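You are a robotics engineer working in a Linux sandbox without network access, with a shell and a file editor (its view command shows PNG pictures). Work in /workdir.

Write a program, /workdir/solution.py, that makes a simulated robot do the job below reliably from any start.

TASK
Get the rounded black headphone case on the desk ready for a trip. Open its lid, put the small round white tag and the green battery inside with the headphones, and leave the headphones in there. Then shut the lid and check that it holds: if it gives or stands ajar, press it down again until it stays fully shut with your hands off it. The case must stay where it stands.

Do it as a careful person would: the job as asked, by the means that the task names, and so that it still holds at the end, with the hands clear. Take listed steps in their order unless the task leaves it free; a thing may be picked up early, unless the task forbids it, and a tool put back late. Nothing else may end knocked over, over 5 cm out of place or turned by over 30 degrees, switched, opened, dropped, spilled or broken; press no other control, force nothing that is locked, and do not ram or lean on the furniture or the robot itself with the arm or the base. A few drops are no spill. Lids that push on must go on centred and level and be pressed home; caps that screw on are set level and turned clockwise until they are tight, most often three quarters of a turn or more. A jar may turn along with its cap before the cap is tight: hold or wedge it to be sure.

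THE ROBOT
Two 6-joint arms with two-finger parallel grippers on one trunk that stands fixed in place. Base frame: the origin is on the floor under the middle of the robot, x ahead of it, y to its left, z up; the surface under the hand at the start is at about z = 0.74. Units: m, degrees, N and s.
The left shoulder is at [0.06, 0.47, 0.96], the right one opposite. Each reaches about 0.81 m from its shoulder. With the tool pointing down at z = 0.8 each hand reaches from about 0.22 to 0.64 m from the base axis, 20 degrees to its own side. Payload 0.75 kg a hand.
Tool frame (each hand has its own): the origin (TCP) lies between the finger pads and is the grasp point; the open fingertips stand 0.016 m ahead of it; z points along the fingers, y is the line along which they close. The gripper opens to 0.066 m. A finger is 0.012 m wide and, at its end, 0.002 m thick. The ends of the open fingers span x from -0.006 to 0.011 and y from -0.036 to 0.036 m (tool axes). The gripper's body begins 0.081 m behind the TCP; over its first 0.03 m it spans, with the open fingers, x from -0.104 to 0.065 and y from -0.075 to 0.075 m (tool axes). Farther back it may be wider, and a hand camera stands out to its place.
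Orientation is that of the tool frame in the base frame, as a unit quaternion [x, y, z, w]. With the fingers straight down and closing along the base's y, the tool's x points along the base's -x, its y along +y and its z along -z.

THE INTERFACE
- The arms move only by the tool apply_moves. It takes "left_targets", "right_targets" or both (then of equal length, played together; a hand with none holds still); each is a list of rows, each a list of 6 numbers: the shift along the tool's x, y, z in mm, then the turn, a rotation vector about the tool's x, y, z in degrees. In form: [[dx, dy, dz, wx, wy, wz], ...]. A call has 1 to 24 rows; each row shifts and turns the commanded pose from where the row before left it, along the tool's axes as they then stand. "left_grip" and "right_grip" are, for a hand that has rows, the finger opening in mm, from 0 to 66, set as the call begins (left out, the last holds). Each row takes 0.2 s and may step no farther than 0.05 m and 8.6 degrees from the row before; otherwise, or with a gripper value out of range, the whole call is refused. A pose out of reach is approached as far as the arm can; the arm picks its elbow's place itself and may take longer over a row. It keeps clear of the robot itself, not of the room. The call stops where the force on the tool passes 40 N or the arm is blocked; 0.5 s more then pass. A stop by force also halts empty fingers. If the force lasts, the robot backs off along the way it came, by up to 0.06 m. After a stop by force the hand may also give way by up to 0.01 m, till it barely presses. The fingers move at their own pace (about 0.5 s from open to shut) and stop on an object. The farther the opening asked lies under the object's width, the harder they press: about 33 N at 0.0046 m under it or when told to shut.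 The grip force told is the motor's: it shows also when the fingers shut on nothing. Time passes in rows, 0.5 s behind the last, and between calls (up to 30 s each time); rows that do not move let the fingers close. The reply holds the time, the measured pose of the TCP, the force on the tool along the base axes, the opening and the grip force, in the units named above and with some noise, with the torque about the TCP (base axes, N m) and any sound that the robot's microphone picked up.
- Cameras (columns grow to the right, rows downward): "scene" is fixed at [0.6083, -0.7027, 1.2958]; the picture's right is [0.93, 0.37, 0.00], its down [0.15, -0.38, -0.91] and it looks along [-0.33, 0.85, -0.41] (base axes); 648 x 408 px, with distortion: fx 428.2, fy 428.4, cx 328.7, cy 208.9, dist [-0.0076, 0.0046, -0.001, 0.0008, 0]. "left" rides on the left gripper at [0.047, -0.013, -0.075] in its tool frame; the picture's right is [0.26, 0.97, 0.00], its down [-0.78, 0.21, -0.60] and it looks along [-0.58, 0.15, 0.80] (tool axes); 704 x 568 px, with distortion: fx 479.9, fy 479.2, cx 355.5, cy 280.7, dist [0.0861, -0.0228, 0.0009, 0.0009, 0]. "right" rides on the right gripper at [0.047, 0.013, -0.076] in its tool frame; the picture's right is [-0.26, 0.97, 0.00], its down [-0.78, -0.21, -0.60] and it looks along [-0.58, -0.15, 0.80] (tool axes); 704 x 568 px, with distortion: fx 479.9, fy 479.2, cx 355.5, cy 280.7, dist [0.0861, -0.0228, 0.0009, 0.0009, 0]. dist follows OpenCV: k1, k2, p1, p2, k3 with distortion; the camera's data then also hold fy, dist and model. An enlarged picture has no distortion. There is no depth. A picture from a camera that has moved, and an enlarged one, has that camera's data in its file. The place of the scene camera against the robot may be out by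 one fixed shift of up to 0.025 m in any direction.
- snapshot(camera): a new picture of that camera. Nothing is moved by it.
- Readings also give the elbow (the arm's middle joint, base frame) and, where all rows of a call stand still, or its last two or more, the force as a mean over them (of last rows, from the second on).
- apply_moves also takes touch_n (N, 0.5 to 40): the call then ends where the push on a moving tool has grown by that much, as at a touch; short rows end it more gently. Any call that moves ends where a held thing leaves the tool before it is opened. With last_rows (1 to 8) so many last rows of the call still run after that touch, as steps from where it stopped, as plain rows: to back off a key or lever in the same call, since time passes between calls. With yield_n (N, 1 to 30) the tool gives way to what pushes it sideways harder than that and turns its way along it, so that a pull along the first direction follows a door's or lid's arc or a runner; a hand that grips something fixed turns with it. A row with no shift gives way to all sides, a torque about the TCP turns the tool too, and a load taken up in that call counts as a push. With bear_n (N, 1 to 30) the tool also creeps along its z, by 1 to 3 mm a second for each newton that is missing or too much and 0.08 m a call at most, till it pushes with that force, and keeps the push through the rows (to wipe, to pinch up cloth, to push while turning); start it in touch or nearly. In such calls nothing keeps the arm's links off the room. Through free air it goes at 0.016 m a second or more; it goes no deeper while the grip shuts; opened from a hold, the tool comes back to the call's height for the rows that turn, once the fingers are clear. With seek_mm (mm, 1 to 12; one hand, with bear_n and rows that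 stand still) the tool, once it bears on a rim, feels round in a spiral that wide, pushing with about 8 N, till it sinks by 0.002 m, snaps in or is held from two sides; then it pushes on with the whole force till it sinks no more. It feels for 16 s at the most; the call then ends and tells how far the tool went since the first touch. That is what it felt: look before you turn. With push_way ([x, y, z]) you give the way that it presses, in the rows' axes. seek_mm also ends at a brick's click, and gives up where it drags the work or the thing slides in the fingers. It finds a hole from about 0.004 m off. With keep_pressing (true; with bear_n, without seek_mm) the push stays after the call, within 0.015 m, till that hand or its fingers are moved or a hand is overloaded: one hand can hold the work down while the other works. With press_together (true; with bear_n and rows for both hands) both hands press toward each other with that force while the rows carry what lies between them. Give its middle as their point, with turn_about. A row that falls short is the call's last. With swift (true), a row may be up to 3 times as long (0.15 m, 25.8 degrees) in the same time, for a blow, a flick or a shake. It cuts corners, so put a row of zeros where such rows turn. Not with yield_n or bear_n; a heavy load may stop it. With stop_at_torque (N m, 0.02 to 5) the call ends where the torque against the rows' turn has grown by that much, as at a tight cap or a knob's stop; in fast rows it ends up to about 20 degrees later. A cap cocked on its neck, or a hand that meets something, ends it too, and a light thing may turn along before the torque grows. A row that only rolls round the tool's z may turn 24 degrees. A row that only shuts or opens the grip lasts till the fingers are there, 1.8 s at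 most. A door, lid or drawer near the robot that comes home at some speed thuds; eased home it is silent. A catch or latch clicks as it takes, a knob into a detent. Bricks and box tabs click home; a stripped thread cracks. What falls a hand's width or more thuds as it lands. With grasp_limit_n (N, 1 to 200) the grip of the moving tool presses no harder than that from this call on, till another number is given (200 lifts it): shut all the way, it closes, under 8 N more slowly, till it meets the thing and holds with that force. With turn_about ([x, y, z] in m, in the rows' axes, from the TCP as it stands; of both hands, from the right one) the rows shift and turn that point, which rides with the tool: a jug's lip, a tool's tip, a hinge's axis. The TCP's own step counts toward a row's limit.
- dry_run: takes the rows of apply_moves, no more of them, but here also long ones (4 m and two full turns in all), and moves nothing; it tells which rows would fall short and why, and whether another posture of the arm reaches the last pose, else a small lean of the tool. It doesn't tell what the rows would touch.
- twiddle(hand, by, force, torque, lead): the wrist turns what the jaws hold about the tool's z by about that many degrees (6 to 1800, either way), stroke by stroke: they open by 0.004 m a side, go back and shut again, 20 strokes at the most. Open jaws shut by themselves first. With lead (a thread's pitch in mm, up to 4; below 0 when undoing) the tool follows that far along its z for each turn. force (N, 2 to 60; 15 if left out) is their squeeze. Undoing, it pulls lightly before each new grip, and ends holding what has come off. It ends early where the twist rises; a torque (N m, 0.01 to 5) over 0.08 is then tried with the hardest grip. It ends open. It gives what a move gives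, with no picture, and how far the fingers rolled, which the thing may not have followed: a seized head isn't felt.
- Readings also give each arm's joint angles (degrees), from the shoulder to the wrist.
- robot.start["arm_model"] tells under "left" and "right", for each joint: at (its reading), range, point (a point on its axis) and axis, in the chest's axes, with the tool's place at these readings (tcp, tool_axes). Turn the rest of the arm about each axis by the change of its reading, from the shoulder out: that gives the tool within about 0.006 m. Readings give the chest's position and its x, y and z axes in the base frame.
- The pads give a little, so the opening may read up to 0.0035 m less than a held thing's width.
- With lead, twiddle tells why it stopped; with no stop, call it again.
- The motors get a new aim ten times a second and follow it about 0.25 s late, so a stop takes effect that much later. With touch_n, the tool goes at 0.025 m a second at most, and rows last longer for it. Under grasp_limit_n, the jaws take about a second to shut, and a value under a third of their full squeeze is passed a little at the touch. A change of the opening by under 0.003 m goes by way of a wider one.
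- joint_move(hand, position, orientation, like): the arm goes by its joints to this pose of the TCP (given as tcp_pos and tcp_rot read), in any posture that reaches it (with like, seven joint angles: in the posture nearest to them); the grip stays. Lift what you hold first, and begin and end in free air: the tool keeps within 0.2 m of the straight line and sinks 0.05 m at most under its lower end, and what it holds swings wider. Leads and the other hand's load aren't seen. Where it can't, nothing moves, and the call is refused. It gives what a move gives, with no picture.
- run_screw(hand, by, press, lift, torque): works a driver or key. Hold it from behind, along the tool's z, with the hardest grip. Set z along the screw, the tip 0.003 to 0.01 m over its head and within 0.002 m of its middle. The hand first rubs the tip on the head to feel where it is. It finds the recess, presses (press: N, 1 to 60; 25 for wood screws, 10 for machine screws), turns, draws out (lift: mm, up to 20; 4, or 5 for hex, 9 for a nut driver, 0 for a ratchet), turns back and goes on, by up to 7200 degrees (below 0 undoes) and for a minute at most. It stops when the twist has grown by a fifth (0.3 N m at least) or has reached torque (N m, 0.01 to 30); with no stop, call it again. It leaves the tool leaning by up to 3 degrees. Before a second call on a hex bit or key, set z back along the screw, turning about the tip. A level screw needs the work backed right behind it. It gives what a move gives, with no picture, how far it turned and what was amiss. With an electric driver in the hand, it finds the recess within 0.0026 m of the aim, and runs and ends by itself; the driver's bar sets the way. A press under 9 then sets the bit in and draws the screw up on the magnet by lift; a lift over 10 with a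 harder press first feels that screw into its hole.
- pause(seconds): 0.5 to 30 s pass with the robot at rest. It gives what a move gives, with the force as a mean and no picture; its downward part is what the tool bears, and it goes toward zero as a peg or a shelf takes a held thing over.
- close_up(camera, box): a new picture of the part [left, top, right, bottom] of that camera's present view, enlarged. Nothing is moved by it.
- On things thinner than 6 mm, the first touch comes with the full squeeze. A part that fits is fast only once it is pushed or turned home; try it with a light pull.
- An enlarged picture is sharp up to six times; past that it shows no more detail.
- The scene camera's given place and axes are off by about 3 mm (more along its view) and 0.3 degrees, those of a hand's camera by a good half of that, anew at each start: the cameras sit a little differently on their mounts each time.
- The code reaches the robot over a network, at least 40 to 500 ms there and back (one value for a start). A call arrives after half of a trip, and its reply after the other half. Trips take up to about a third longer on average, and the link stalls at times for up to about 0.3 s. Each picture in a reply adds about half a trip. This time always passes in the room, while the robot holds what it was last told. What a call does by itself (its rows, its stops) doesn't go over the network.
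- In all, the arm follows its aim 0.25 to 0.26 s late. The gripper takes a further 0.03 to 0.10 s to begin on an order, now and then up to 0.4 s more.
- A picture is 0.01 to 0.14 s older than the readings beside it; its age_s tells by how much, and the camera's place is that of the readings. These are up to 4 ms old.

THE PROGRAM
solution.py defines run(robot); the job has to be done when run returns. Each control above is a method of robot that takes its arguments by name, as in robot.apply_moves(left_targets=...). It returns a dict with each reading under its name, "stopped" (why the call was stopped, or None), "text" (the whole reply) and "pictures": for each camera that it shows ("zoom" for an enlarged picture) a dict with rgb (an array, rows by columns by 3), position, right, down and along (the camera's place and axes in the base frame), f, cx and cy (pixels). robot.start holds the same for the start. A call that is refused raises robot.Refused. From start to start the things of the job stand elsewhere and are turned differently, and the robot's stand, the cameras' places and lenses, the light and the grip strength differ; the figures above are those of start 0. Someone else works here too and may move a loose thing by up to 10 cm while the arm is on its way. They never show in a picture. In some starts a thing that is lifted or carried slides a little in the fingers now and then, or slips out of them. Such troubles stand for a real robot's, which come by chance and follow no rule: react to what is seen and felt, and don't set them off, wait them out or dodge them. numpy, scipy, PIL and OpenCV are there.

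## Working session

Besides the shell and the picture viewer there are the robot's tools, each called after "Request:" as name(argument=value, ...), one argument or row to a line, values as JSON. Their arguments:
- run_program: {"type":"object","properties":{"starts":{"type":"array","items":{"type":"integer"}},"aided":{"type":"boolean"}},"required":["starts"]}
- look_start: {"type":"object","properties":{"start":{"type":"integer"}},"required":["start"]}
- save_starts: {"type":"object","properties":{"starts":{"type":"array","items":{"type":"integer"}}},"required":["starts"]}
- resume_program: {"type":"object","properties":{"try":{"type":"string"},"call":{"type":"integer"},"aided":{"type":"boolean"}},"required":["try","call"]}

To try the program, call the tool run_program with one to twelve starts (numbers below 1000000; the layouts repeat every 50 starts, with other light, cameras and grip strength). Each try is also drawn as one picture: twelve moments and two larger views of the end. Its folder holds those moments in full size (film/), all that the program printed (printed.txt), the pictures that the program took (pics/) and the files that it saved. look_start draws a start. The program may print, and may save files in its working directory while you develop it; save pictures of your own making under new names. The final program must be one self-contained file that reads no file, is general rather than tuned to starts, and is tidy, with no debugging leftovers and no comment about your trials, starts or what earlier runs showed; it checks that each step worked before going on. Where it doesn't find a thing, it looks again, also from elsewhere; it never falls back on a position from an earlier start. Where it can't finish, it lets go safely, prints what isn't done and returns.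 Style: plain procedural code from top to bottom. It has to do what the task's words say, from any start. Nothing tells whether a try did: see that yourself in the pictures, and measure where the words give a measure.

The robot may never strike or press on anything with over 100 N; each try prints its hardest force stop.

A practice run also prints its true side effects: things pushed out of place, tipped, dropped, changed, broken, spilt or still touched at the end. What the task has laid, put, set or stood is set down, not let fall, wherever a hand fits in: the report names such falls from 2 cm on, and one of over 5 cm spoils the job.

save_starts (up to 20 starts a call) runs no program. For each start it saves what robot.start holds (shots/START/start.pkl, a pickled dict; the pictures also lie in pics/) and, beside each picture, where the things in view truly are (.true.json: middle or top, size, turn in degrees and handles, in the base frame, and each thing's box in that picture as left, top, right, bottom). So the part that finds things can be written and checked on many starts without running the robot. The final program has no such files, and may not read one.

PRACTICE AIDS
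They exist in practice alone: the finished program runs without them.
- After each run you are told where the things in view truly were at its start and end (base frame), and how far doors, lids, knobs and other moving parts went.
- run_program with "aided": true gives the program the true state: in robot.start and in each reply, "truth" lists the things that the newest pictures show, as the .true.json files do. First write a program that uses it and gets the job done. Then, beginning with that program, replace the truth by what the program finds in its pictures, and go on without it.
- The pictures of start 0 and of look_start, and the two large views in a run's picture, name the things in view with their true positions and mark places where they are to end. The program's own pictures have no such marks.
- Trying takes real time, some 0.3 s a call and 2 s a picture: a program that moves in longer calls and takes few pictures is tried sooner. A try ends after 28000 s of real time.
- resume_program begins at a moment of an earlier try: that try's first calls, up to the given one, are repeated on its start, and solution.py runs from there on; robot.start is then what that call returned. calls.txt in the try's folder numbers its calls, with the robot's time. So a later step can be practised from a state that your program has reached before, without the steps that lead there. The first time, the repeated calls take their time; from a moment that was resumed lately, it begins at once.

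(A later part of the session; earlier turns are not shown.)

View /workdir/pics/m_scene0.png

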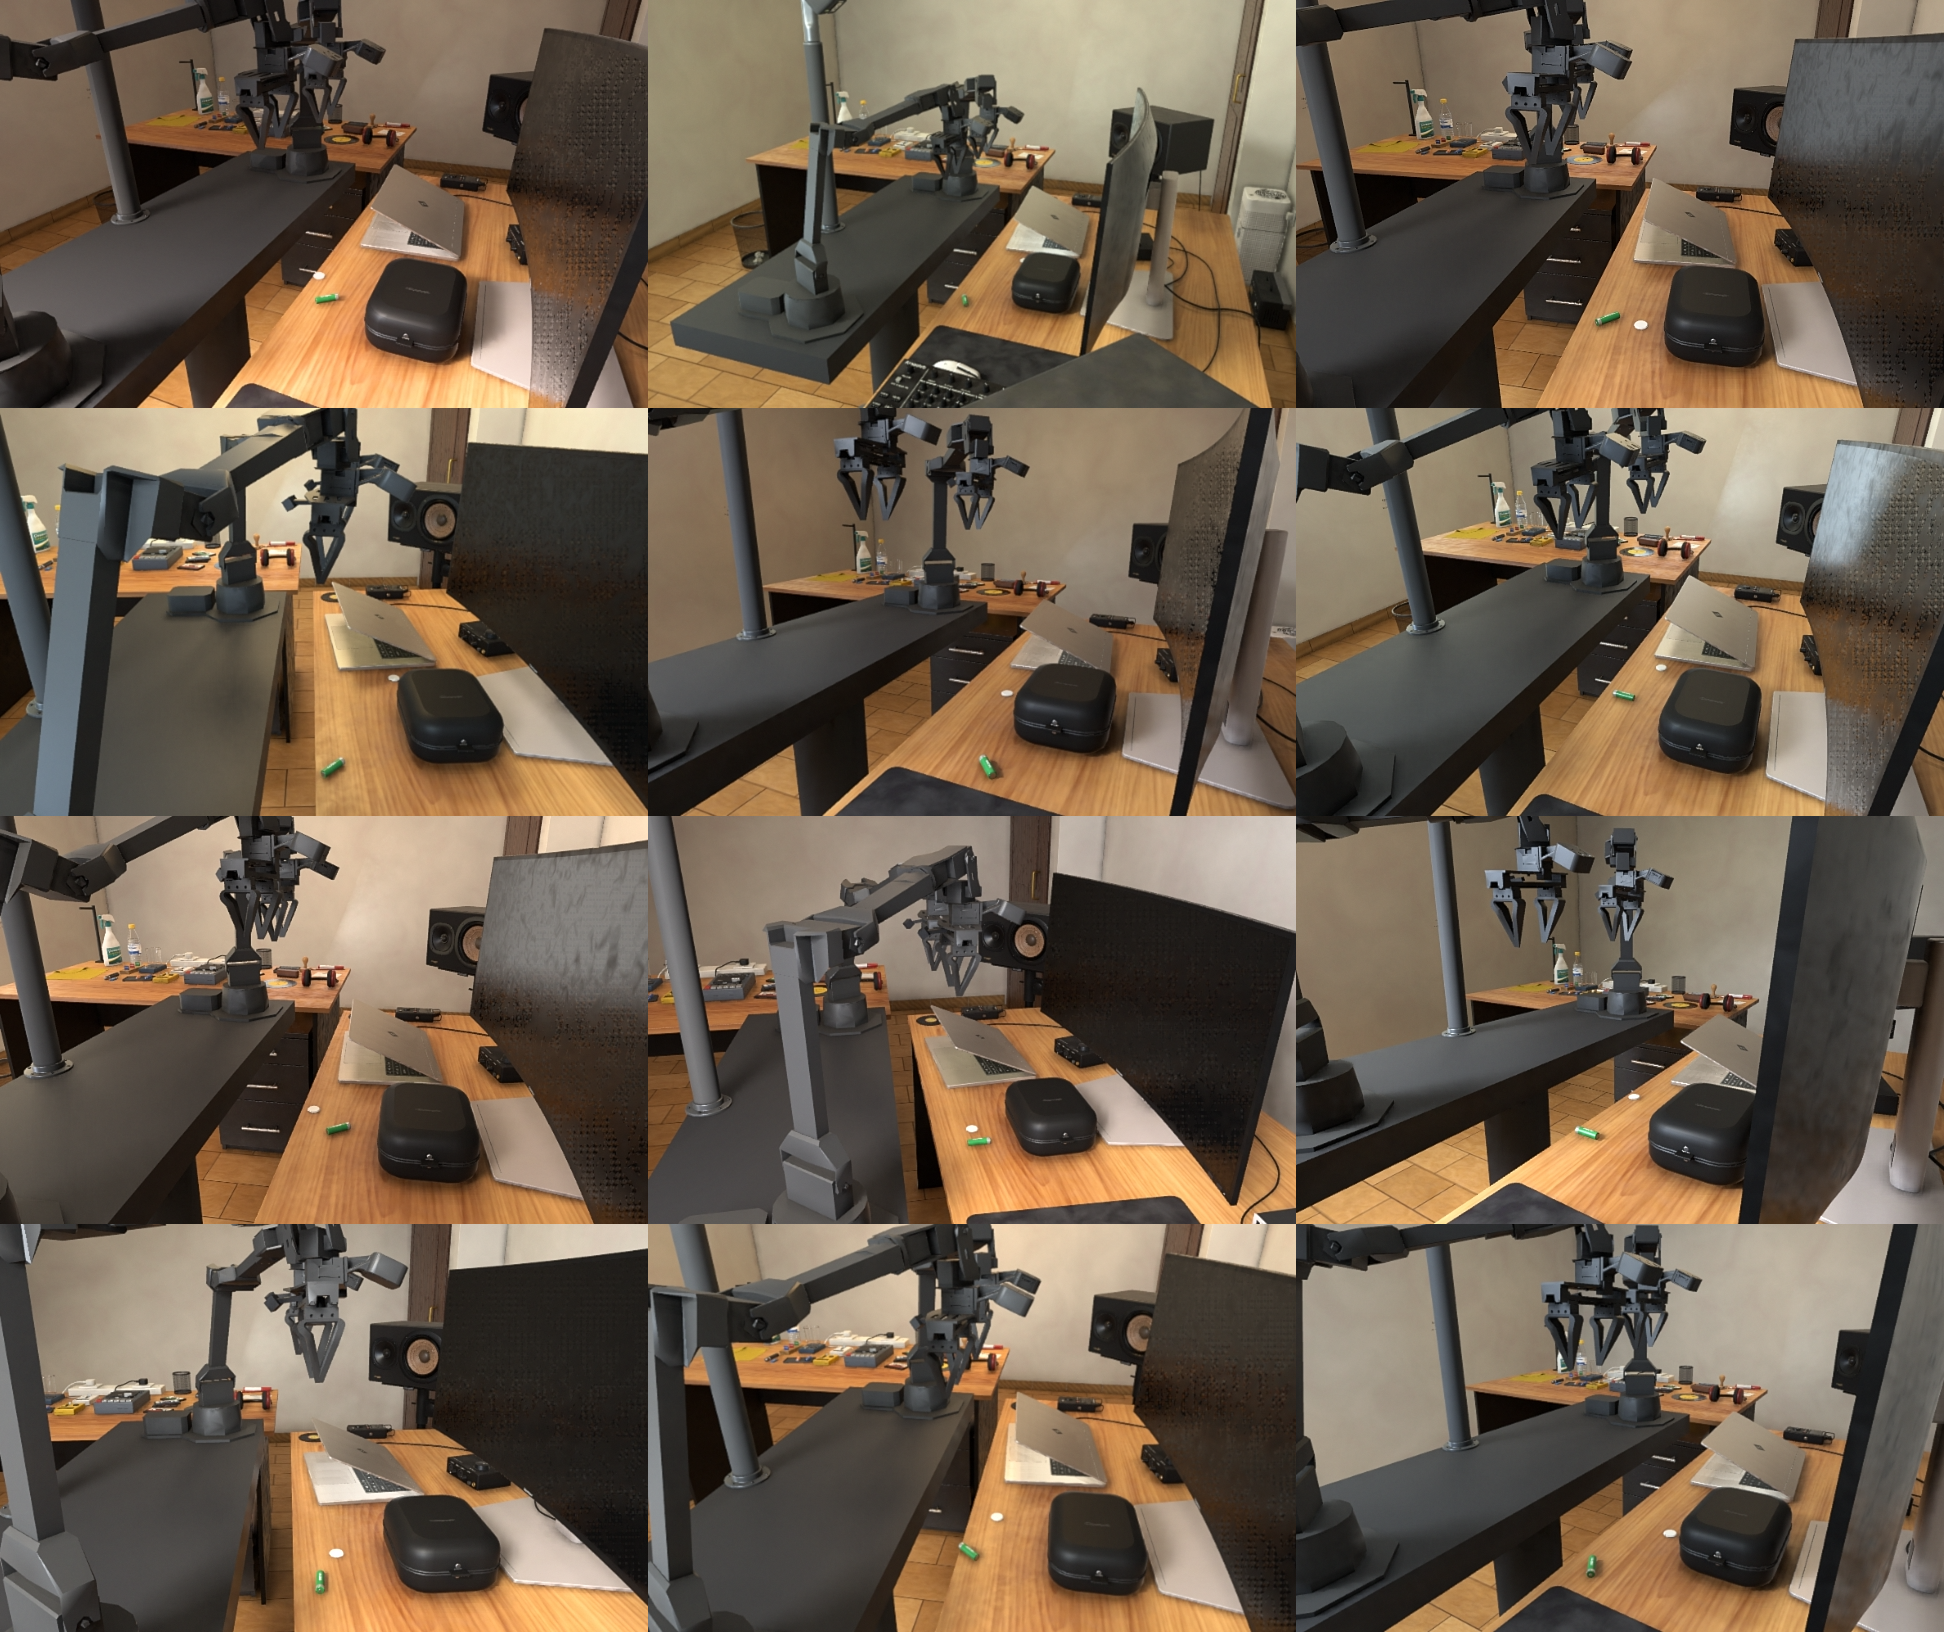

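View /workdir/pics/m_right0.png

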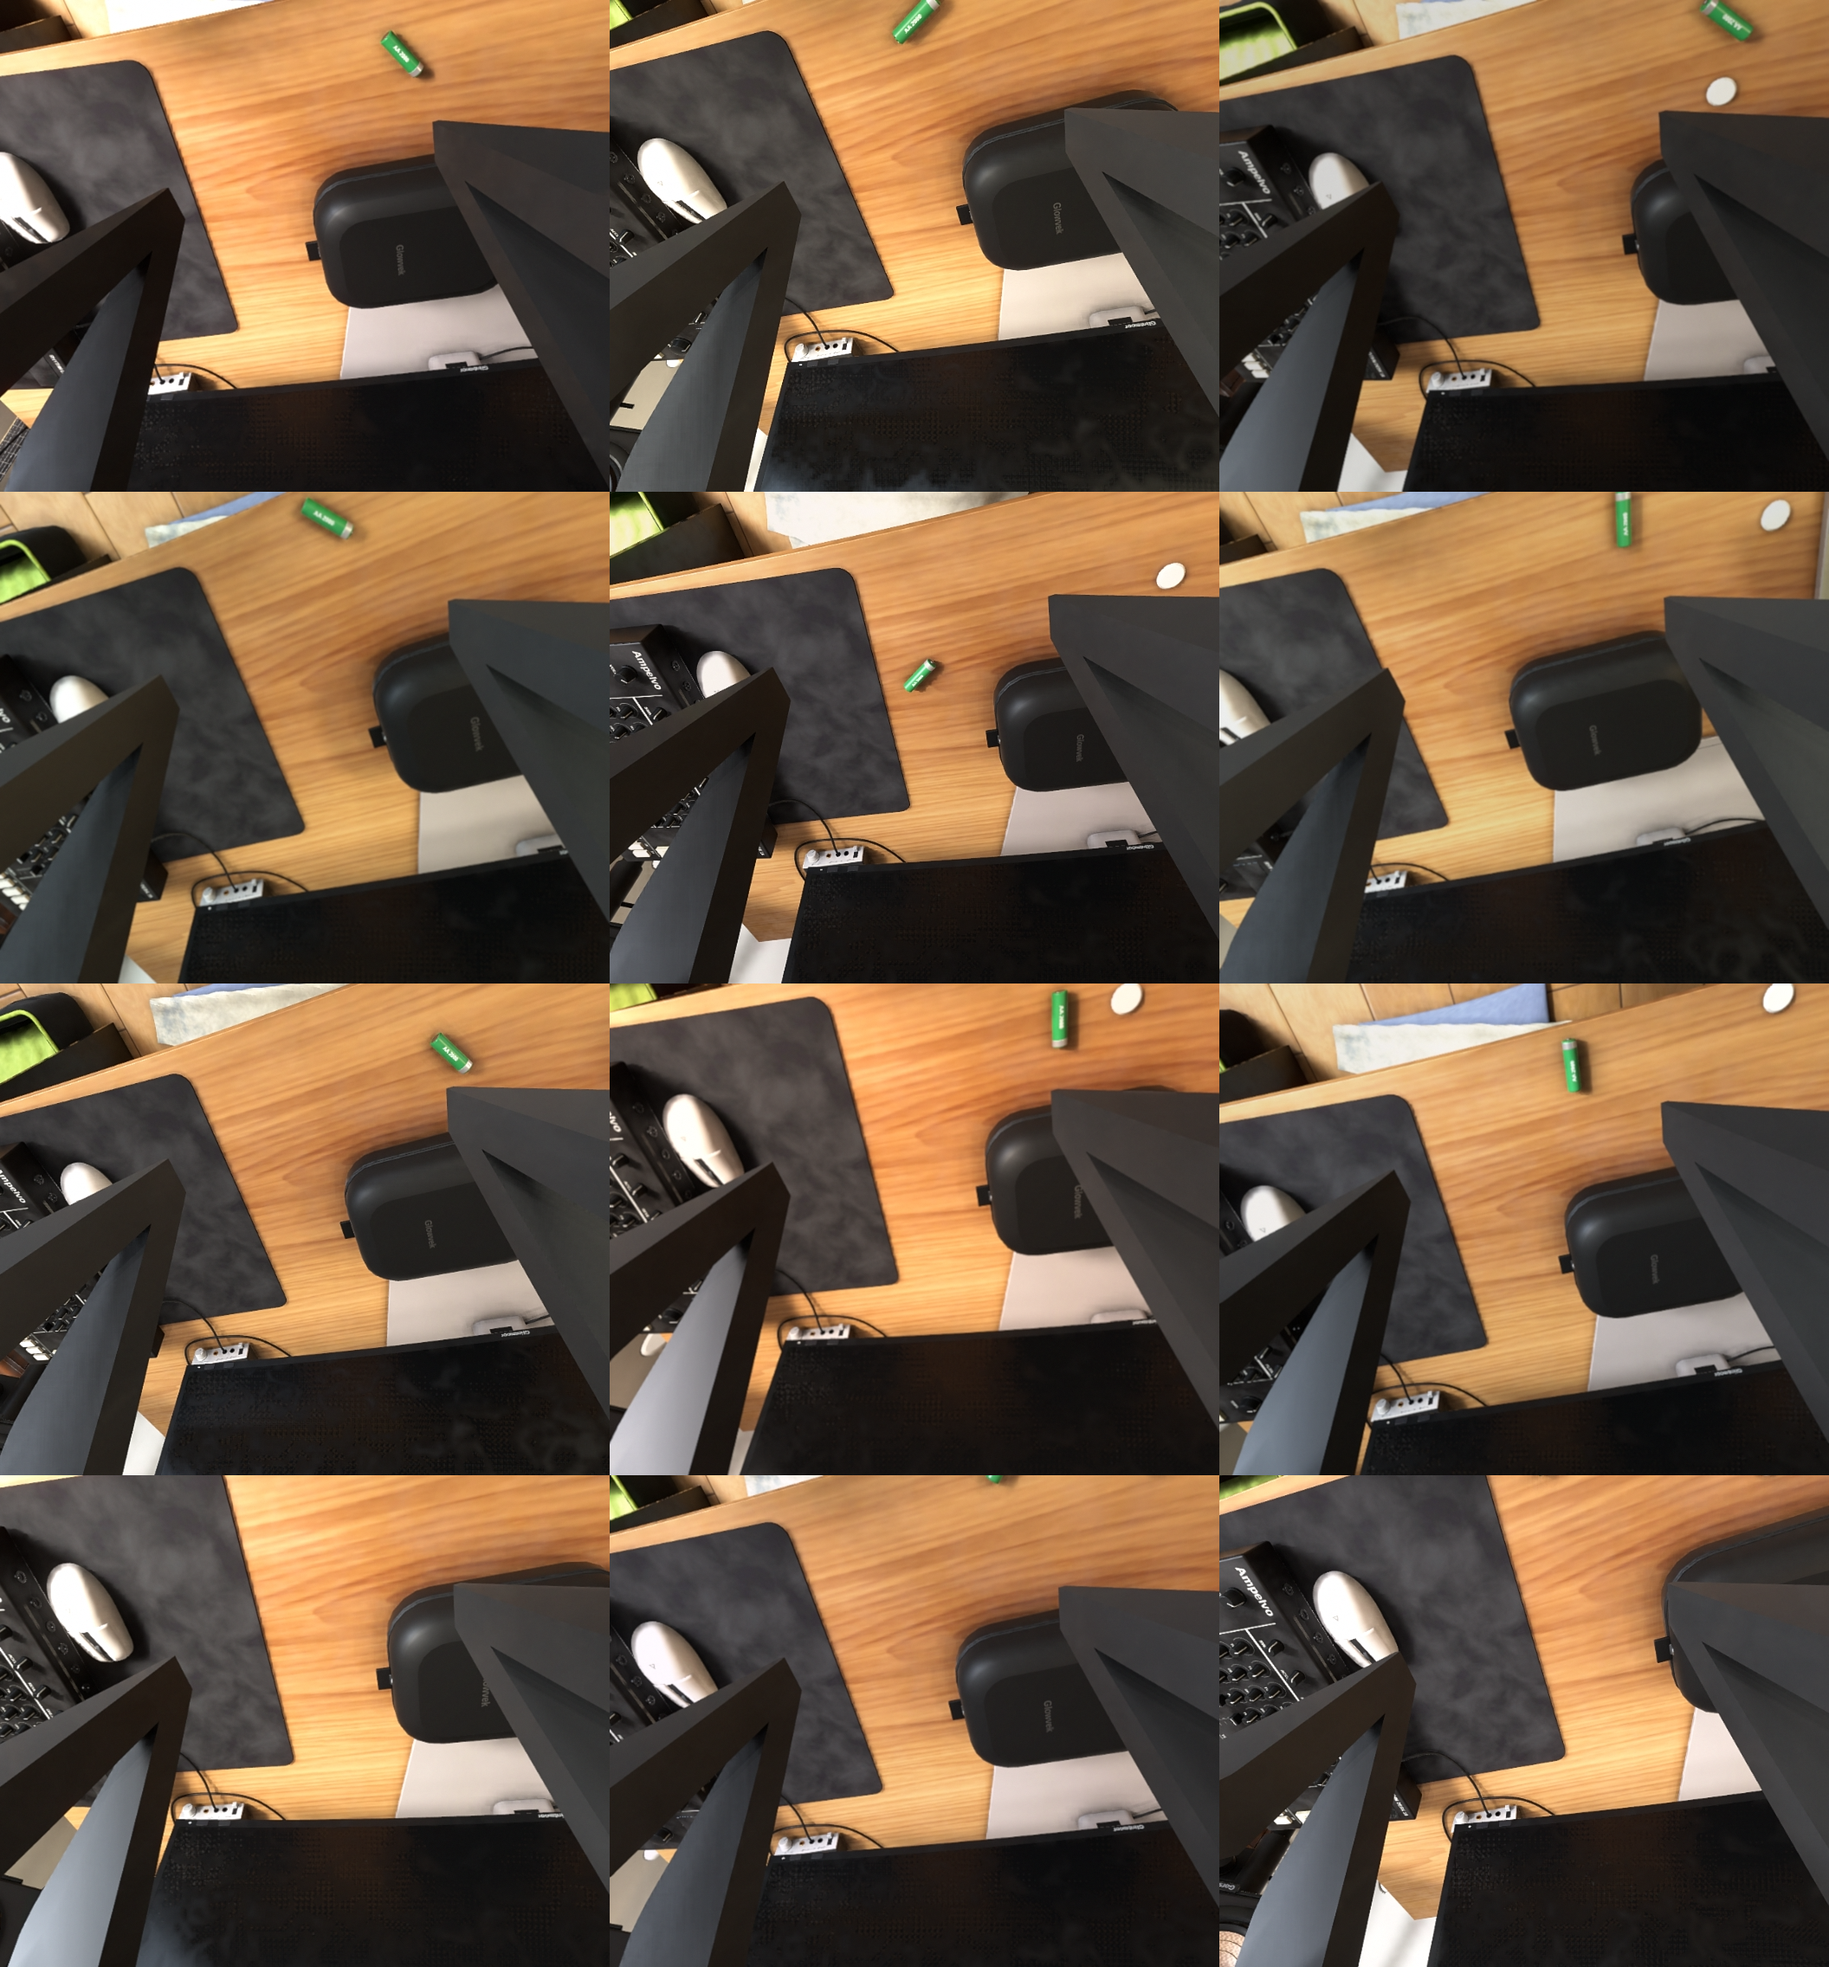

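```bash
mkdir -p /workdir/dev; cd /workdir/dev; cat > base.py <<'E'
import numpy as np, cv2, pickle, time
from scipy.spatial.transform import Rotation as Rot
np.set_printoptions(precision=4, suppress=True, linewidth=200)
CMD={}; LAST={}; LOG=[]
def pose(r,h): return np.array(r[h+'_tcp_pos'],float), Rot.from_quat(r[h+'_tcp_rot']).as_matrix()
def begin(robot):
    for h in('left','right'): CMD[h]=pose(robot.start,h)
    LAST['r']=robot.start
def frame(z,y):
    z=np.array(z,float);z/=np.linalg.norm(z);y=np.array(y,float);y-=z*(y@z);y/=np.linalg.norm(y)
    return np.c_[np.cross(y,z),y,z]
def rows_to(p0,R0,p1,R1,step=0.04,turn=8.0):
    w=Rot.from_matrix(R0.T@R1).as_rotvec()
    n=int(max(1,np.ceil(np.linalg.norm(p1-p0)/step),np.ceil(np.degrees(np.linalg.norm(w))/turn)))
    rows=[];R=R0
    for i in range(n):
        rows.append([*(R.T@(p1-p0)/n*1000),*np.degrees(w/n)]);R=R@Rot.from_rotvec(w/n).as_matrix()
    return [[float(v) for v in r] for r in rows]
def show(r,h,tag=''):
    p,R=pose(r,h);c,C=CMD[h]
    print(tag,h,'t',r['time_s'],'p',p,'err mm',((p-c)*1000).round(1),'rot err',np.degrees(Rot.from_matrix(R@C.T).as_rotvec()).round(1),'F',r[h+'_force'],'gap',r[h+'_finger_gap'],'gf',r[h+'_gripper_force'],'q',r[h+'_joint angles'],'stop',r['stopped'],[l for l in r['text'].split('\n') if not l.startswith(('left_','right_','chest','time_s'))], list(r.get('pictures',{})))
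def path(robot,h,poses,grip=None,step=0.04,turn=8.0,still=0,tag='',**kw):
    rows=[];p0,R0=CMD[h]
    for p,R in poses:
        p=np.array(p,float); R=R0 if R is None else R
        rows+=rows_to(p0,R0,p,R,step,turn);p0,R0=p,R
    rows+=[[0]*6]*still
    for i in range(0,len(rows),24):
        a={h+'_targets':rows[i:i+24]}
        if grip is not None:a[h+'_grip']=grip
        r=robot.apply_moves(**a,**kw)
        if r['stopped']:break
    CMD[h]=(p0,R0);LAST['r']=r;show(r,h,tag);LOG.append((tag,r))
    if r['stopped']: CMD[h]=pose(r,h)
    return r
def move(robot,h,p,R=None,**kw): return path(robot,h,[(p,R)],**kw)
def snap(robot,c,tag=''):
    r=robot.snapshot(camera=c);LOG.append((tag,r));return r
def zoom(robot,c,box,tag=''):
    r=robot.close_up(camera=c,box=[int(b) for b in box]);LOG.append((tag,r));return r
def project(pic,P):
    P=np.atleast_2d(P)-pic['position'];c=np.c_[P@pic['right'],P@pic['down'],P@pic['along']]
    K=np.array([[pic['f'],0,pic['cx']],[0,pic.get('fy',pic['f']),pic['cy']],[0,0,1]])
    return cv2.projectPoints(c,np.zeros(3),np.zeros(3),K,np.array(pic.get('dist',np.zeros(5)),float))[0][:,0]
def thing(r,name): return [t for t in r['truth'] if t['name']==name][0] if isinstance(r['truth'],list) else None
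def save(): pickle.dump(LOG,open('log.pkl','wb'))
E
cat > e1.py <<'E'
def run(robot):
    begin(robot);LOG.append(('start',robot.start))
    print(robot.start['truth'])
    tab=np.array([0.51,-0.147,0.791])
    u=project(robot.start['pictures']['scene'],tab)[0]
    zoom(robot,'scene',[u[0]-54,u[1]-34,u[0]+54,u[1]+34])
    p,R=CMD['right']
    for i in range(2): move(robot,'right',p,R,tag='still')
    move(robot,'right',p+[0,0,-0.05],R,tag='down')
    move(robot,'right',p+[0,0,-0.05],R,tag='still')
    move(robot,'right',p,R,tag='up')
    move(robot,'right',p,R,tag='still')
    R1=frame([0,1,-1],[1,0,0])
    print(R1)
    try:
        print(robot.dry_run(right_targets=rows_to(p,R,tab+[0,-0.1,0.1],R1))['text'])
    except Exception as e: print(e)
    R1=frame([0,0,-1],[0,1,0])
    move(robot,'right',tab+[-0.08,-0.08,0.16],R1,tag='over')
    snap(robot,'right');snap(robot,'scene')
    R1=frame([0,1,-1],[-1,0,0])
    move(robot,'right',tab+[0,-0.07,0.07],R1,tag='side')
    snap(robot,'right');r=snap(robot,'scene');print(r['truth'])
    save()
E
cat base.py e1.py > ../solution.py
```

```text
(no output)
```

Request:
run_program(
  starts=[0],
  aided=true,
)

```text
start 0: the program ran to its end; ended at 13 s after 14 calls; force stops 0; side effects: none; picture: runs/004_start0/film.png
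truly, at the start (base frame, m): headphone case lid middle [0.511, -0.03, 0.816], turned to -0.0 degrees (shut 0.0, open 115.0); plastic token middle [0.272, 0.057, 0.742], turned -100.0 degrees; rechargeable battery middle [0.323, -0.023, 0.747], turned -52.0 degrees; headphone case middle [0.51, -0.03, 0.763], turned 0.0 degrees
truly, at the end (base frame, m): headphone case lid middle [0.511, -0.03, 0.816], turned to -0.0 degrees (shut 0.0, open 115.0); plastic token middle [0.272, 0.057, 0.742], turned -100.0 degrees; rechargeable battery middle [0.323, -0.023, 0.747], turned -52.0 degrees; headphone case middle [0.51, -0.03, 0.763], turned 0.0 degrees; mouse pad middle [0.47, -0.504, 0.741], turned -93.0 degrees; monitor stand middle [0.733, 0.032, 0.925], turned -89.0 degrees; curved monitor middle [0.715, 0.03, 1.043], turned to 0.0 degrees (shut -3.0, open 14.0); amplifier signal lead middle [0.882, -0.106, 0.744]
truly, parts that move: headphone case lid turns from 0 (shut) to 115 (open) degrees: -0 at the start, -0 to -0 on the way, -0 at the end; left mouse button slides from 0 (shut) to 1 (open) mm: -0 at the start, -0 to -0 on the way, -0 at the end; mouse wheel turns from 0 (shut) to 360 (open) degrees: -0 at the start, -0 to -0 on the way, -0 at the end; monitor input button slides from 0 (shut) to 2 (open) mm: -0 at the start, -0 to -0 on the way, -0 at the end; right mouse button slides from 0 (shut) to 1 (open) mm: -0 at the start, -0 to -0 on the way, -0 at the end; monitor power button slides from 0 (shut) to 2 (open) mm: -0 at the start, -0 to -0 on the way, -0 at the end; curved monitor turns from -3 (shut) to 14 (open) degrees: 0 at the start, 0 to 0 on the way, 0 at the end; amplifier power switch slides from 0 (shut) to 12 (open) mm: -0 at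 the start, -0 to -0 on the way, -0 at the end
of: [110.0, -230.0]"] []
up right t 5.2 p [ 0.2663 -0.1144  1.112 ] err mm [-0.1 -0.2  1.5] rot err [ 0.  -0.1  0. ] F [-7.9, -11.2, -8.5] gap 0.066 gf 0.0 q [59.9, 12.0, 0.0, 64.4, 0.0, 103.9, 59.9] stop None ["right joints allow a turn about the tool's z of: [110.0, -230.0]"] []
still right t 6.1 p [ 0.2663 -0.1147  1.1135] err mm [-0.1 -0.5  3. ] rot err [ 0.  -0.1  0. ] F [-8.2, -12.4, -10.6] gap 0.066 gf 0.1 q [59.9, 12.0, 0.0, 64.1, 0.0, 104.2, 59.9] stop None ["right joints allow a turn about the tool's z of: [110.0, -230.0]"] []
[[-0.      1.      0.    ]
 [ 0.7071  0.      0.7071]
 [ 0.7071  0.     -0.7071]]
every row is in reach
over right t 8.6 p [ 0.4284 -0.2263  0.9564] err mm [-1.6  0.7  5.4] rot err [ 0.5 -0.2  0. ] F [0.9, 1.5, 5.5] gap 0.066 gf 0.0 q [33.4, 17.9, 0.0, 85.8, 0.3, 75.9, 33.2] stop None ["right joints allow a turn about the tool's z of: [140.0, -200.0]"] []
side right t 12.5 p [ 0.5078 -0.2158  0.8628] err mm [-2.2  1.2  1.8] rot err [ 0.3  0.2 -0.2] F [-14.3, -3.6, 3.2] gap 0.066 gf 0.0 q [14.1, 33.8, 0.0, 91.5, 55.6, 56.8, -108.8] stop None ["right joints allow a turn about the tool's z of: [280.0, -60.0]"] []
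[{'name': 'headphone case lid', 'centre': [0.511, -0.03, 0.816], 'handles': [[0.51, -0.147, 0.791]], 'moves': 'turns', 'axis': [-1.0, 0.0, 0.0], 'pivot': [0.51, 0.078, 0.786], 'now': -0.0, 'shut_open': [0.0, 115.0]}, {'name': 'plastic token', 'centre': [0.272, 0.057, 0.742], 'size': [0.027, 0.027, 0.005], 'yaw': -100.0, 'tilt': 0, 'foot_top_z': [0.74, 0.745]}, {'name': 'rechargeable battery', 'centre': [0.323, -0.023, 0.747], 'size': [0.014, 0.05, 0.014], 'yaw': -52.0, 'tilt': 0, 'foot_top_z': [0.74, 0.754]}, {'name': 'headphone case', 'centre': [0.51, -0.03, 0.763], 'size': [0.165, 0.215, 0.046], 'yaw': 0.0, 'tilt': 0, 'foot_top_z': [0.74, 0.786]}, {'name': 'mouse pad', 'centre': [0.47, -0.504, 0.741], 'size': [0.445, 0.4, 0.003], 'yaw': -93.0, 'tilt': 0, 'foot_top_z': [0.74, 0.743]}, {'name': 'monitor stand', 'centre': [0.733, 0.032, 0.925], 'size': [0.38, 0.234, 0.37], 'yaw': -89.0, 'tilt': 0, 'foot_top_z': [0.74, 1.11]}, {'name': 'curved monitor', 'centre': [0.715, 0.03, 1.043], 'handles': [[0.723, 0.03, 1.249]], 'moves': 'turns', 'axis': [-0.01, 1.0, 0.0], 'pivot': [0.714, 0.03, 1.046], 'now': 0.0, 'shut_open': [-3.0, 14.0]}, {'name': 'amplifier signal lead', 'centre': [0.882, -0.106, 0.744], 'corners': [[0.928, 0.368, 0.743], [0.774, 0.391, 0.76], [0.737, -0.513, 0.742], [0.883, -0.522, 0.743]], 'top_z': 0.76}]
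```

```bash
cd /workdir/runs/004_start0; ls -R; cat calls.txt; cut -c1-400 printed.txt
```

```text
.:
calls.txt
film
film.png
log.pkl
pics
printed.txt
solution.py

./film:
00_0s.png
01_0s.png
02_5s.png
03_5s.png
04_5s.png
05_9s.png
06_9s.png
07_13s.png
08_13s.png
09_13s.png
10_13s.png
11_13s.png

./pics:
000_left.json
000_left.png
000_right.json
000_right.png
000_scene.json
000_scene.png
001_zoom.json
001_zoom.png
011_right.json
011_right.png
012_scene.json
012_scene.png
014_right.json
014_right.png
015_scene.json
015_scene.png
1 0.2 s close_up
2 1.2 s apply_moves
3 2.1 s apply_moves
4 3.2 s apply_moves
5 4.1 s apply_moves
6 5.2 s apply_moves
7 6.1 s apply_moves
8 6.3 s dry_run
9 8.6 s apply_moves
10 8.8 s snapshot
11 9.1 s snapshot
12 12.5 s apply_moves
13 12.7 s snapshot
14 13.0 s snapshot
[{'name': 'headphone case lid', 'centre': [0.511, -0.03, 0.816], 'handles': [[0.51, -0.147, 0.791]], 'moves': 'turns', 'axis': [-1.0, 0.0, 0.0], 'pivot': [0.51, 0.078, 0.786], 'now': -0.0, 'shut_open': [0.0, 115.0]}, {'name': 'plastic token', 'centre': [0.272, 0.057, 0.742], 'size': [0.027, 0.027, 0.005], 'yaw': -100.0, 'tilt': 0, 'foot_top_z': [0.74, 0.745]}, {'name': 'rechargeable battery', 'cen
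still right t 1.2 p [ 0.2667 -0.1143  1.1106] err mm [ 0.3 -0.1  0.1] rot err [-0.1 -0.1 -0.1] F [-1.0, -4.5, -4.2] gap 0.066 gf 0.1 q [59.9, 12.1, 0.0, 64.5, -0.1, 103.9, 59.9] stop None ["right joints allow a turn about the tool's z of: [110.0, -230.0]"] []
still right t 2.1 p [ 0.2666 -0.1143  1.1107] err mm [ 0.2 -0.1  0.2] rot err [-0.1 -0.1 -0.1] F [-1.6, -3.2, -3.5] gap 0.066 gf 0.1 q [59.9, 12.1, 0.0, 64.4, -0.1, 103.9, 59.9] stop None ["right joints allow a turn about the tool's z of: [110.0, -230.0]"] []
down right t 3.2 p [ 0.2681 -0.1116  1.0535] err mm [ 1.7  2.6 -7. ] rot err [-1.3  0.6 -0.1] F [9.6, 16.0, 5.1] gap 0.066 gf 0.1 q [59.9, 12.0, 0.0, 75.6, 0.0, 94.1, 59.9] stop None ["right joints allow a turn about the tool's z of: [110.0, -230.0]"] []
still right t 4.1 p [ 0.2679 -0.1118  1.0527] err mm [ 1.5  2.4 -7.8] rot err [-1.3  0.6 -0.1] F [8.0, 14.4, 2.9] gap 0.066 gf 0.3 q [59.9, 12.0, 0.0, 75.9, 0.0, 93.9, 59.9] stop None ["right joints allow a turn about the tool's z of: [110.0, -230.0]"] []
up right t 5.2 p [ 0.2663 -0.1144  1.112 ] err mm [-0.1 -0.2  1.5] rot err [ 0.  -0.1  0. ] F [-7.9, -11.2, -8.5] gap 0.066 gf 0.0 q [59.9, 12.0, 0.0, 64.4, 0.0, 103.9, 59.9] stop None ["right joints allow a turn about the tool's z of: [110.0, -230.0]"] []
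still right t 6.1 p [ 0.2663 -0.1147  1.1135] err mm [-0.1 -0.5  3. ] rot err [ 0.  -0.1  0. ] F [-8.2, -12.4, -10.6] gap 0.066 gf 0.1 q [59.9, 12.0, 0.0, 64.1, 0.0, 104.2, 59.9] stop None ["right joints allow a turn about the tool's z of: [110.0, -230.0]"] []
[[-0.      1.      0.    ]
 [ 0.7071  0.      0.7071]
 [ 0.7071  0.     -0.7071]]
every row is in reach
over right t 8.6 p [ 0.4284 -0.2263  0.9564] err mm [-1.6  0.7  5.4] rot err [ 0.5 -0.2  0. ] F [0.9, 1.5, 5.5] gap 0.066 gf 0.0 q [33.4, 17.9, 0.0, 85.8, 0.3, 75.9, 33.2] stop None ["right joints allow a turn about the tool's z of: [140.0, -200.0]"] []
side right t 12.5 p [ 0.5078 -0.2158  0.8628] err mm [-2.2  1.2  1.8] rot err [ 0.3  0.2 -0.2] F [-14.3, -3.6, 3.2] gap 0.066 gf 0.0 q [14.1, 33.8, 0.0, 91.5, 55.6, 56.8, -108.8] stop None ["right joints allow a turn about the tool's z of: [280.0, -60.0]"] []
[{'name': 'headphone case lid', 'centre': [0.511, -0.03, 0.816], 'handles': [[0.51, -0.147, 0.791]], 'moves': 'turns', 'axis': [-1.0, 0.0, 0.0], 'pivot': [0.51, 0.078, 0.786], 'now': -0.0, 'shut_open': [0.0, 115.0]}, {'name': 'plastic token', 'centre': [0.272, 0.057, 0.742], 'size': [0.027, 0.027, 0.005], 'yaw': -100.0, 'tilt': 0, 'foot_top_z': [0.74, 0.745]}, {'name': 'rechargeable battery', 'cen
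```

View /workdir/runs/004_start0/film.png

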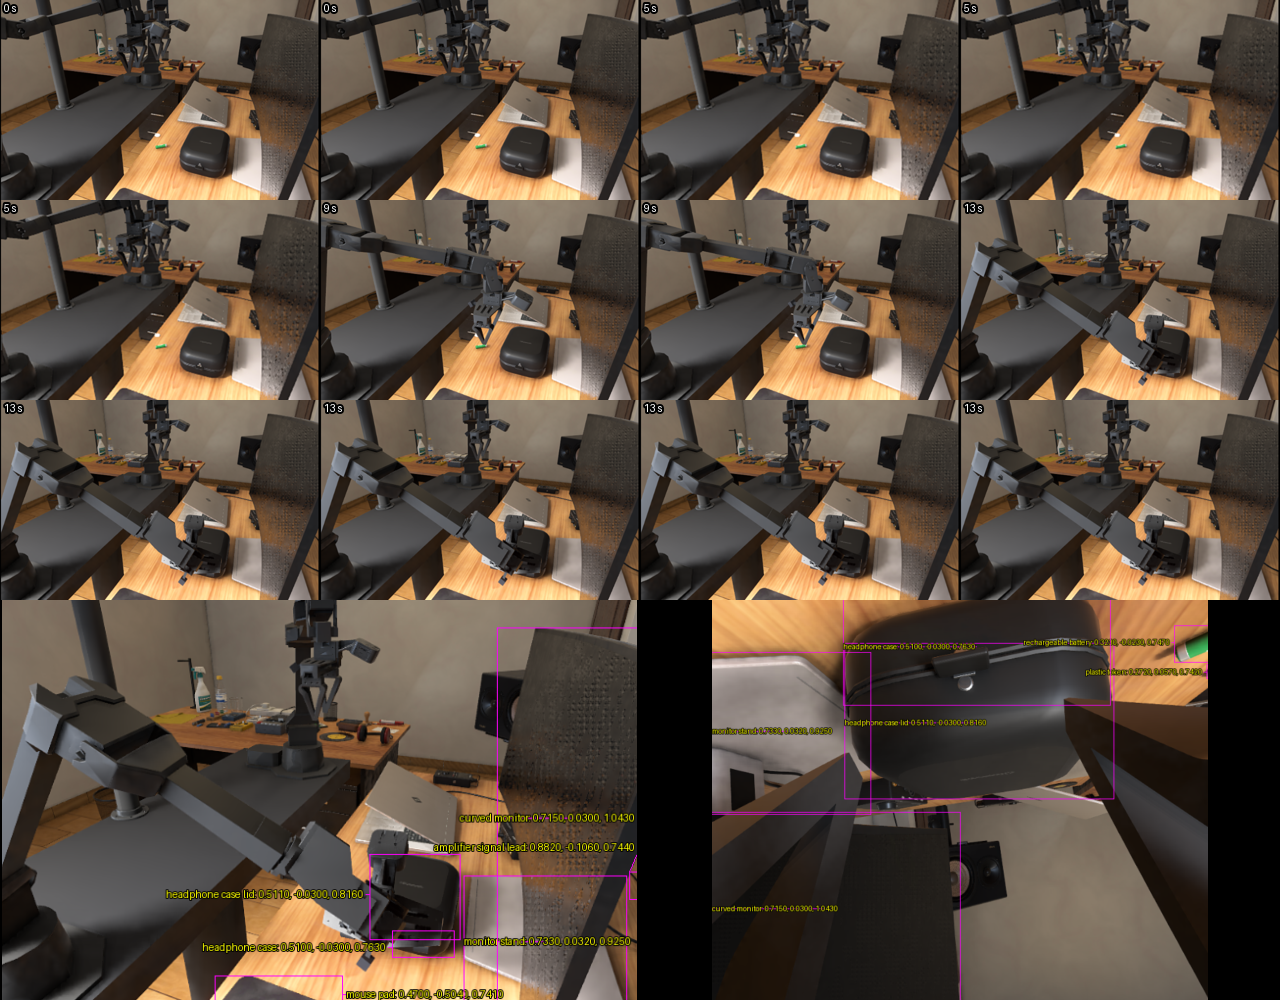

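View /workdir/runs/004_start0/pics/001_zoom.png

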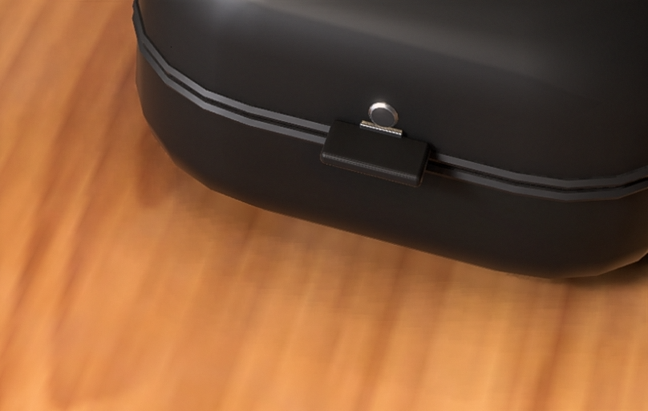

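View /workdir/runs/004_start0/pics/014_right.png

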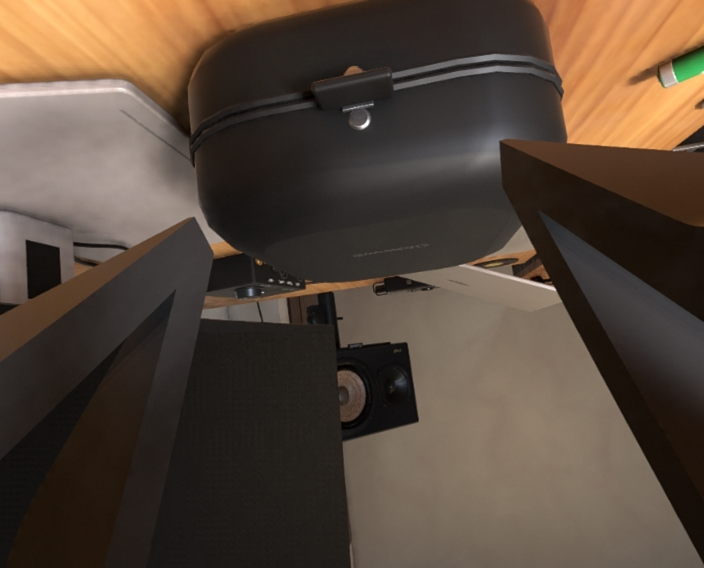

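View /workdir/runs/004_start0/pics/011_right.png

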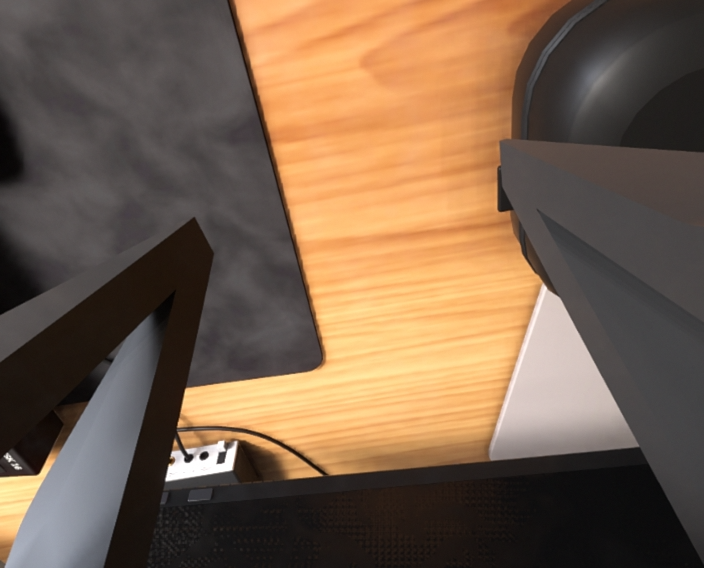

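View /workdir/runs/004_start0/pics/012_scene.png

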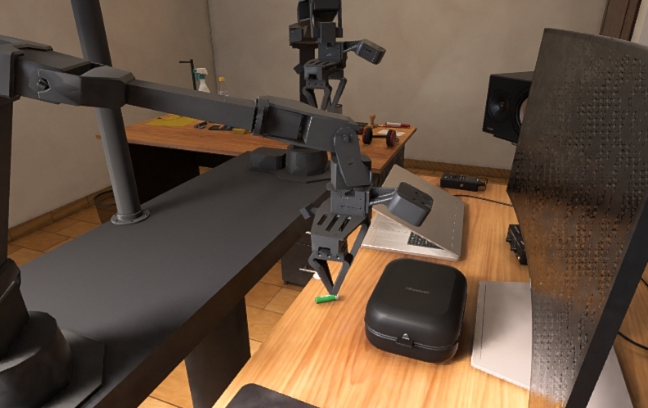

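```bash
cd /workdir/dev; cat > err.py <<'E'
from base import *
import json
for s in range(30):
    d=pickle.load(open(f'../shots/{s}/start.pkl','rb'))
    out=f'{s} '
    for c in['scene','left','right']:
        pic=d['pictures'][c];out+=f'| {c} f{pic["f"]} {pic["rgb"].shape[:2]} '
        for t in json.load(open(f'../shots/{s}/pics/000_{c}.true.json'))['things']:
            if t['name'] in('plastic token','rechargeable battery') and 'box' in t:
                b=t['box'];u=np.array([b[0]+b[2],b[1]+b[3]])/2
                P=np.array(t['centre']);v=project(pic,P)[0]
                out+=f'{t["name"][:3]} {((u-v)/pic["f"]*((P-pic["position"])@pic["along"])*1000).round(0)} '
    print(out)
for s in range(6):
    d=pickle.load(open(f'../shots/{s}/start.pkl','rb'))
    for h in('left','right'):
        p,R=pose(d,h);pic=d['pictures'][h]
        print(s,h,R.T@(pic['position']-p),R.T@pic['right'],R.T@pic['along'],pic['f'],pic['cx'],pic['cy'],pic['dist'])
E
python3 err.py
```

```text
0 | scene f428.2 (408, 648) pla [ 13. -16.] rec [ 13. -15.] | left f479.9 (568, 704) rec [-13.  -5.] | right f479.9 (568, 704) rec [-20.  19.] 
1 | scene f548.9 (408, 648) rec [-7.  1.] | left f479.9 (568, 704) pla [-5.  4.] | right f479.9 (568, 704) rec [  2. -41.] 
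2 | scene f452.0 (408, 648) pla [-17. -11.] rec [-17. -11.] | left f479.9 (568, 704) pla [  2. -17.] rec [ -3. -16.] | right f479.9 (568, 704) pla [33.  3.] rec [32.  0.] 
3 | scene f457.4 (408, 648) pla [  0. -12.] rec [  1. -15.] | left f479.9 (568, 704) pla [-5.  0.] | right f479.9 (568, 704) rec [ 4. 17.] 
4 | scene f427.1 (408, 648) pla [ -9. -11.] rec [ -9. -12.] | left f479.9 (568, 704) pla [13. 11.] | right f479.9 (568, 704) pla [-10.   1.] rec [-14. -14.] 
5 | scene f419.4 (408, 648) pla [ 12. -14.] rec [ 12. -11.] | left f479.9 (568, 704) pla [-10. -27.] | right f479.9 (568, 704) pla [-62.  34.] rec [-42.  30.] 
6 | scene f458.2 (408, 648) pla [  2. -11.] rec [  2. -10.] | left f479.9 (568, 704) pla [12.  4.] rec [11. -2.] | right f479.9 (568, 704) rec [ 28. -25.] 
7 | scene f548.9 (408, 648) pla [ -9. -13.] rec [-10. -11.] | left f479.9 (568, 704) pla [13.  7.] rec [15.  6.] | right f479.9 (568, 704) pla [19. 10.] rec [17.  5.] 
8 | scene f414.1 (408, 648) pla [ 4. -5.] rec [ 2. -4.] | left f479.9 (568, 704) pla [8. 6.] rec [13.  6.] | right f479.9 (568, 704) pla [-59.  53.] rec [-32.  37.] 
9 | scene f485.6 (408, 648) pla [ -5. -14.] rec [ -4. -14.] | left f479.9 (568, 704) pla [-26.  -3.] | right f479.9 (568, 704) pla [42. -7.] 
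10 | scene f453.4 (408, 648) pla [12. -3.] rec [12. -2.] | left f479.9 (568, 704) pla [  1. -20.] | right f479.9 (568, 704) pla [13. -1.] rec [0. 9.] 
11 | scene f427.5 (408, 648) pla [ 12. -11.] rec [ 13. -12.] | left f479.9 (568, 704) pla [11. -1.] | right f479.9 (568, 704) pla [ 26. -15.] rec [ 3. 10.] 
12 | scene f417.7 (408, 648) pla [-15. -13.] rec [-15. -14.] | left f479.9 (568, 704) pla [ 3. -2.] rec [6. 0.] | right f479.9 (568, 704) rec [-10.  16.] 
13 | scene f454.5 (408, 648) pla [ -3. -26.] rec [ -5. -26.] | left f479.9 (568, 704) pla [-18.  20.] rec [-17.  13.] | right f479.9 (568, 704) rec [-18.  21.] 
14 | scene f409.2 (408, 648) pla [ -2. -23.] rec [ -5. -22.] | left f479.9 (568, 704) pla [ 3. 22.] rec [ 3. 41.] | right f479.9 (568, 704) pla [  7. -14.] rec [ 5. 10.] 
15 | scene f548.9 (408, 648) pla [ -5. -10.] rec [ -6. -11.] | left f479.9 (568, 704) pla [15. 15.] rec [11. 20.] | right f479.9 (568, 704) pla [ 0. 13.] rec [ 4. 17.] 
16 | scene f410.3 (408, 648) pla [-6. -6.] rec [-7. -6.] | left f479.9 (568, 704) pla [-23. -38.] | right f479.9 (568, 704) pla [ 10. -29.] rec [  3. -21.] 
17 | scene f458.2 (408, 648) pla [  5. -13.] rec [  7. -12.] | left f479.9 (568, 704) pla [-10. -17.] rec [-19. -26.] | right f479.9 (568, 704) rec [ 32. -34.] 
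18 | scene f548.9 (408, 648) pla [ 8. -4.] rec [ 8. -2.] | left f479.9 (568, 704) pla [ 4. 30.] rec [20. 20.] | right f479.9 (568, 704) pla [-36.  13.] rec [-26.  -5.] 
19 | scene f491.1 (408, 648) pla [  6. -12.] rec [  6. -10.] | left f479.9 (568, 704) pla [-25.   7.] rec [-33.  20.] | right f479.9 (568, 704) pla [ 21. -13.] rec [12. -8.] 
20 | scene f421.3 (408, 648) pla [  5. -14.] rec [  5. -13.] | left f479.9 (568, 704) pla [25. 46.] rec [32. 50.] | right f479.9 (568, 704) 
21 | scene f426.6 (408, 648) pla [ -2. -11.] rec [ -2. -12.] | left f479.9 (568, 704) pla [-18.   2.] | right f479.9 (568, 704) pla [  5. -41.] rec [-18.  14.] 
22 | scene f427.0 (408, 648) pla [ 10. -10.] rec [12. -7.] | left f479.9 (568, 704) pla [-4. -7.] | right f479.9 (568, 704) pla [-24.  20.] rec [-18.  12.] 
23 | scene f443.4 (408, 648) pla [-6. -5.] rec [-5. -3.] | left f479.9 (568, 704) pla [27. 16.] rec [36. 19.] | right f479.9 (568, 704) pla [13. -4.] rec [  8. -12.] 
24 | scene f487.7 (408, 648) pla [ 6. -7.] rec [ 6. -6.] | left f479.9 (568, 704) pla [-19.   3.] rec [-22.   9.] | right f479.9 (568, 704) 
25 | scene f415.9 (408, 648) pla [ 2. -8.] rec [ 1. -4.] | left f479.9 (568, 704) pla [-9. -9.] | right f479.9 (568, 704) rec [ 5. 18.] 
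26 | scene f418.5 (408, 648) pla [  8. -19.] rec [  8. -17.] | left f479.9 (568, 704) pla [ 8. 26.] rec [50. 54.] | right f479.9 (568, 704) rec [-7. 33.] 
27 | scene f548.9 (408, 648) pla [ -4. -21.] rec [ -4. -20.] | left f479.9 (568, 704) pla [-19.   4.] | right f479.9 (568, 704) 
28 | scene f439.2 (408, 648) pla [ 8. -5.] rec [ 8. -3.] | left f479.9 (568, 704) pla [ 2. 19.] rec [17. 33.] | right f479.9 (568, 704) pla [ 2. -2.] rec [-5.  5.] 
29 | scene f503.8 (408, 648) pla [  8. -10.] rec [  7. -10.] | left f479.9 (568, 704) pla [21.  5.] rec [22.  5.] | right f479.9 (568, 704) rec [-24.  30.] 
0 left [ 0.0468 -0.0137 -0.0752] [ 0.2566  0.9665 -0.0017] [-0.5759  0.1543  0.8027] 479.9 355.5 280.7 [ 0.0861 -0.0228  0.0009  0.0009  0.    ]
0 right [ 0.0473  0.0107 -0.076 ] [-0.2573  0.9663  0.0017] [-0.5761 -0.1548  0.8026] 479.9 355.5 280.7 [ 0.0861 -0.0228  0.0009  0.0009  0.    ]
1 left [ 0.0478 -0.0121 -0.0752] [ 0.255   0.967  -0.0013] [-0.5765  0.153   0.8026] 479.9 355.5 280.7 [ 0.0861 -0.0228  0.0009  0.0009  0.    ]
1 right [ 0.0477  0.0133 -0.0754] [-0.2561  0.9666  0.0007] [-0.5761 -0.1533  0.8029] 479.9 355.5 280.7 [ 0.0861 -0.0228  0.0009  0.0009  0.    ]
2 left [ 0.0467 -0.0117 -0.0752] [0.2545 0.967  0.    ] [-0.577   0.1518  0.8025] 479.9 355.5 280.7 [ 0.0861 -0.0228  0.0009  0.0009  0.    ]
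2 right [ 0.0461  0.0139 -0.0756] [-0.2569  0.9664  0.    ] [-0.576  -0.1531  0.803 ] 479.9 355.5 280.7 [ 0.0861 -0.0228  0.0009  0.0009  0.    ]
3 left [ 0.0461 -0.013  -0.0754] [0.2564 0.9665 0.0005] [-0.5778  0.1529  0.8017] 479.9 355.5 280.7 [ 0.0861 -0.0228  0.0009  0.0009  0.    ]
3 right [ 0.0459  0.0118 -0.076 ] [-0.2553  0.9669 -0.0008] [-0.5788 -0.1521  0.8012] 479.9 355.5 280.7 [ 0.0861 -0.0228  0.0009  0.0009  0.    ]
4 left [ 0.0465 -0.0114 -0.0753] [ 0.2576  0.9662 -0.0005] [-0.5762  0.1539  0.8026] 479.9 355.5 280.7 [ 0.0861 -0.0228  0.0009  0.0009  0.    ]
4 right [ 0.046   0.0142 -0.0754] [-0.2557  0.9667  0.0015] [-0.5766 -0.1537  0.8025] 479.9 355.5 280.7 [ 0.0861 -0.0228  0.0009  0.0009  0.    ]
5 left [ 0.0468 -0.0132 -0.0756] [ 0.2557  0.9668 -0.0011] [-0.5768  0.1535  0.8023] 479.9 355.5 280.7 [ 0.0861 -0.0228  0.0009  0.0009  0.    ]
5 right [ 0.0471  0.0115 -0.0757] [-0.2567  0.9665 -0.0009] [-0.5779 -0.1527  0.8017] 479.9 355.5 280.7 [ 0.0861 -0.0228  0.0009  0.0009  0.    ]
```

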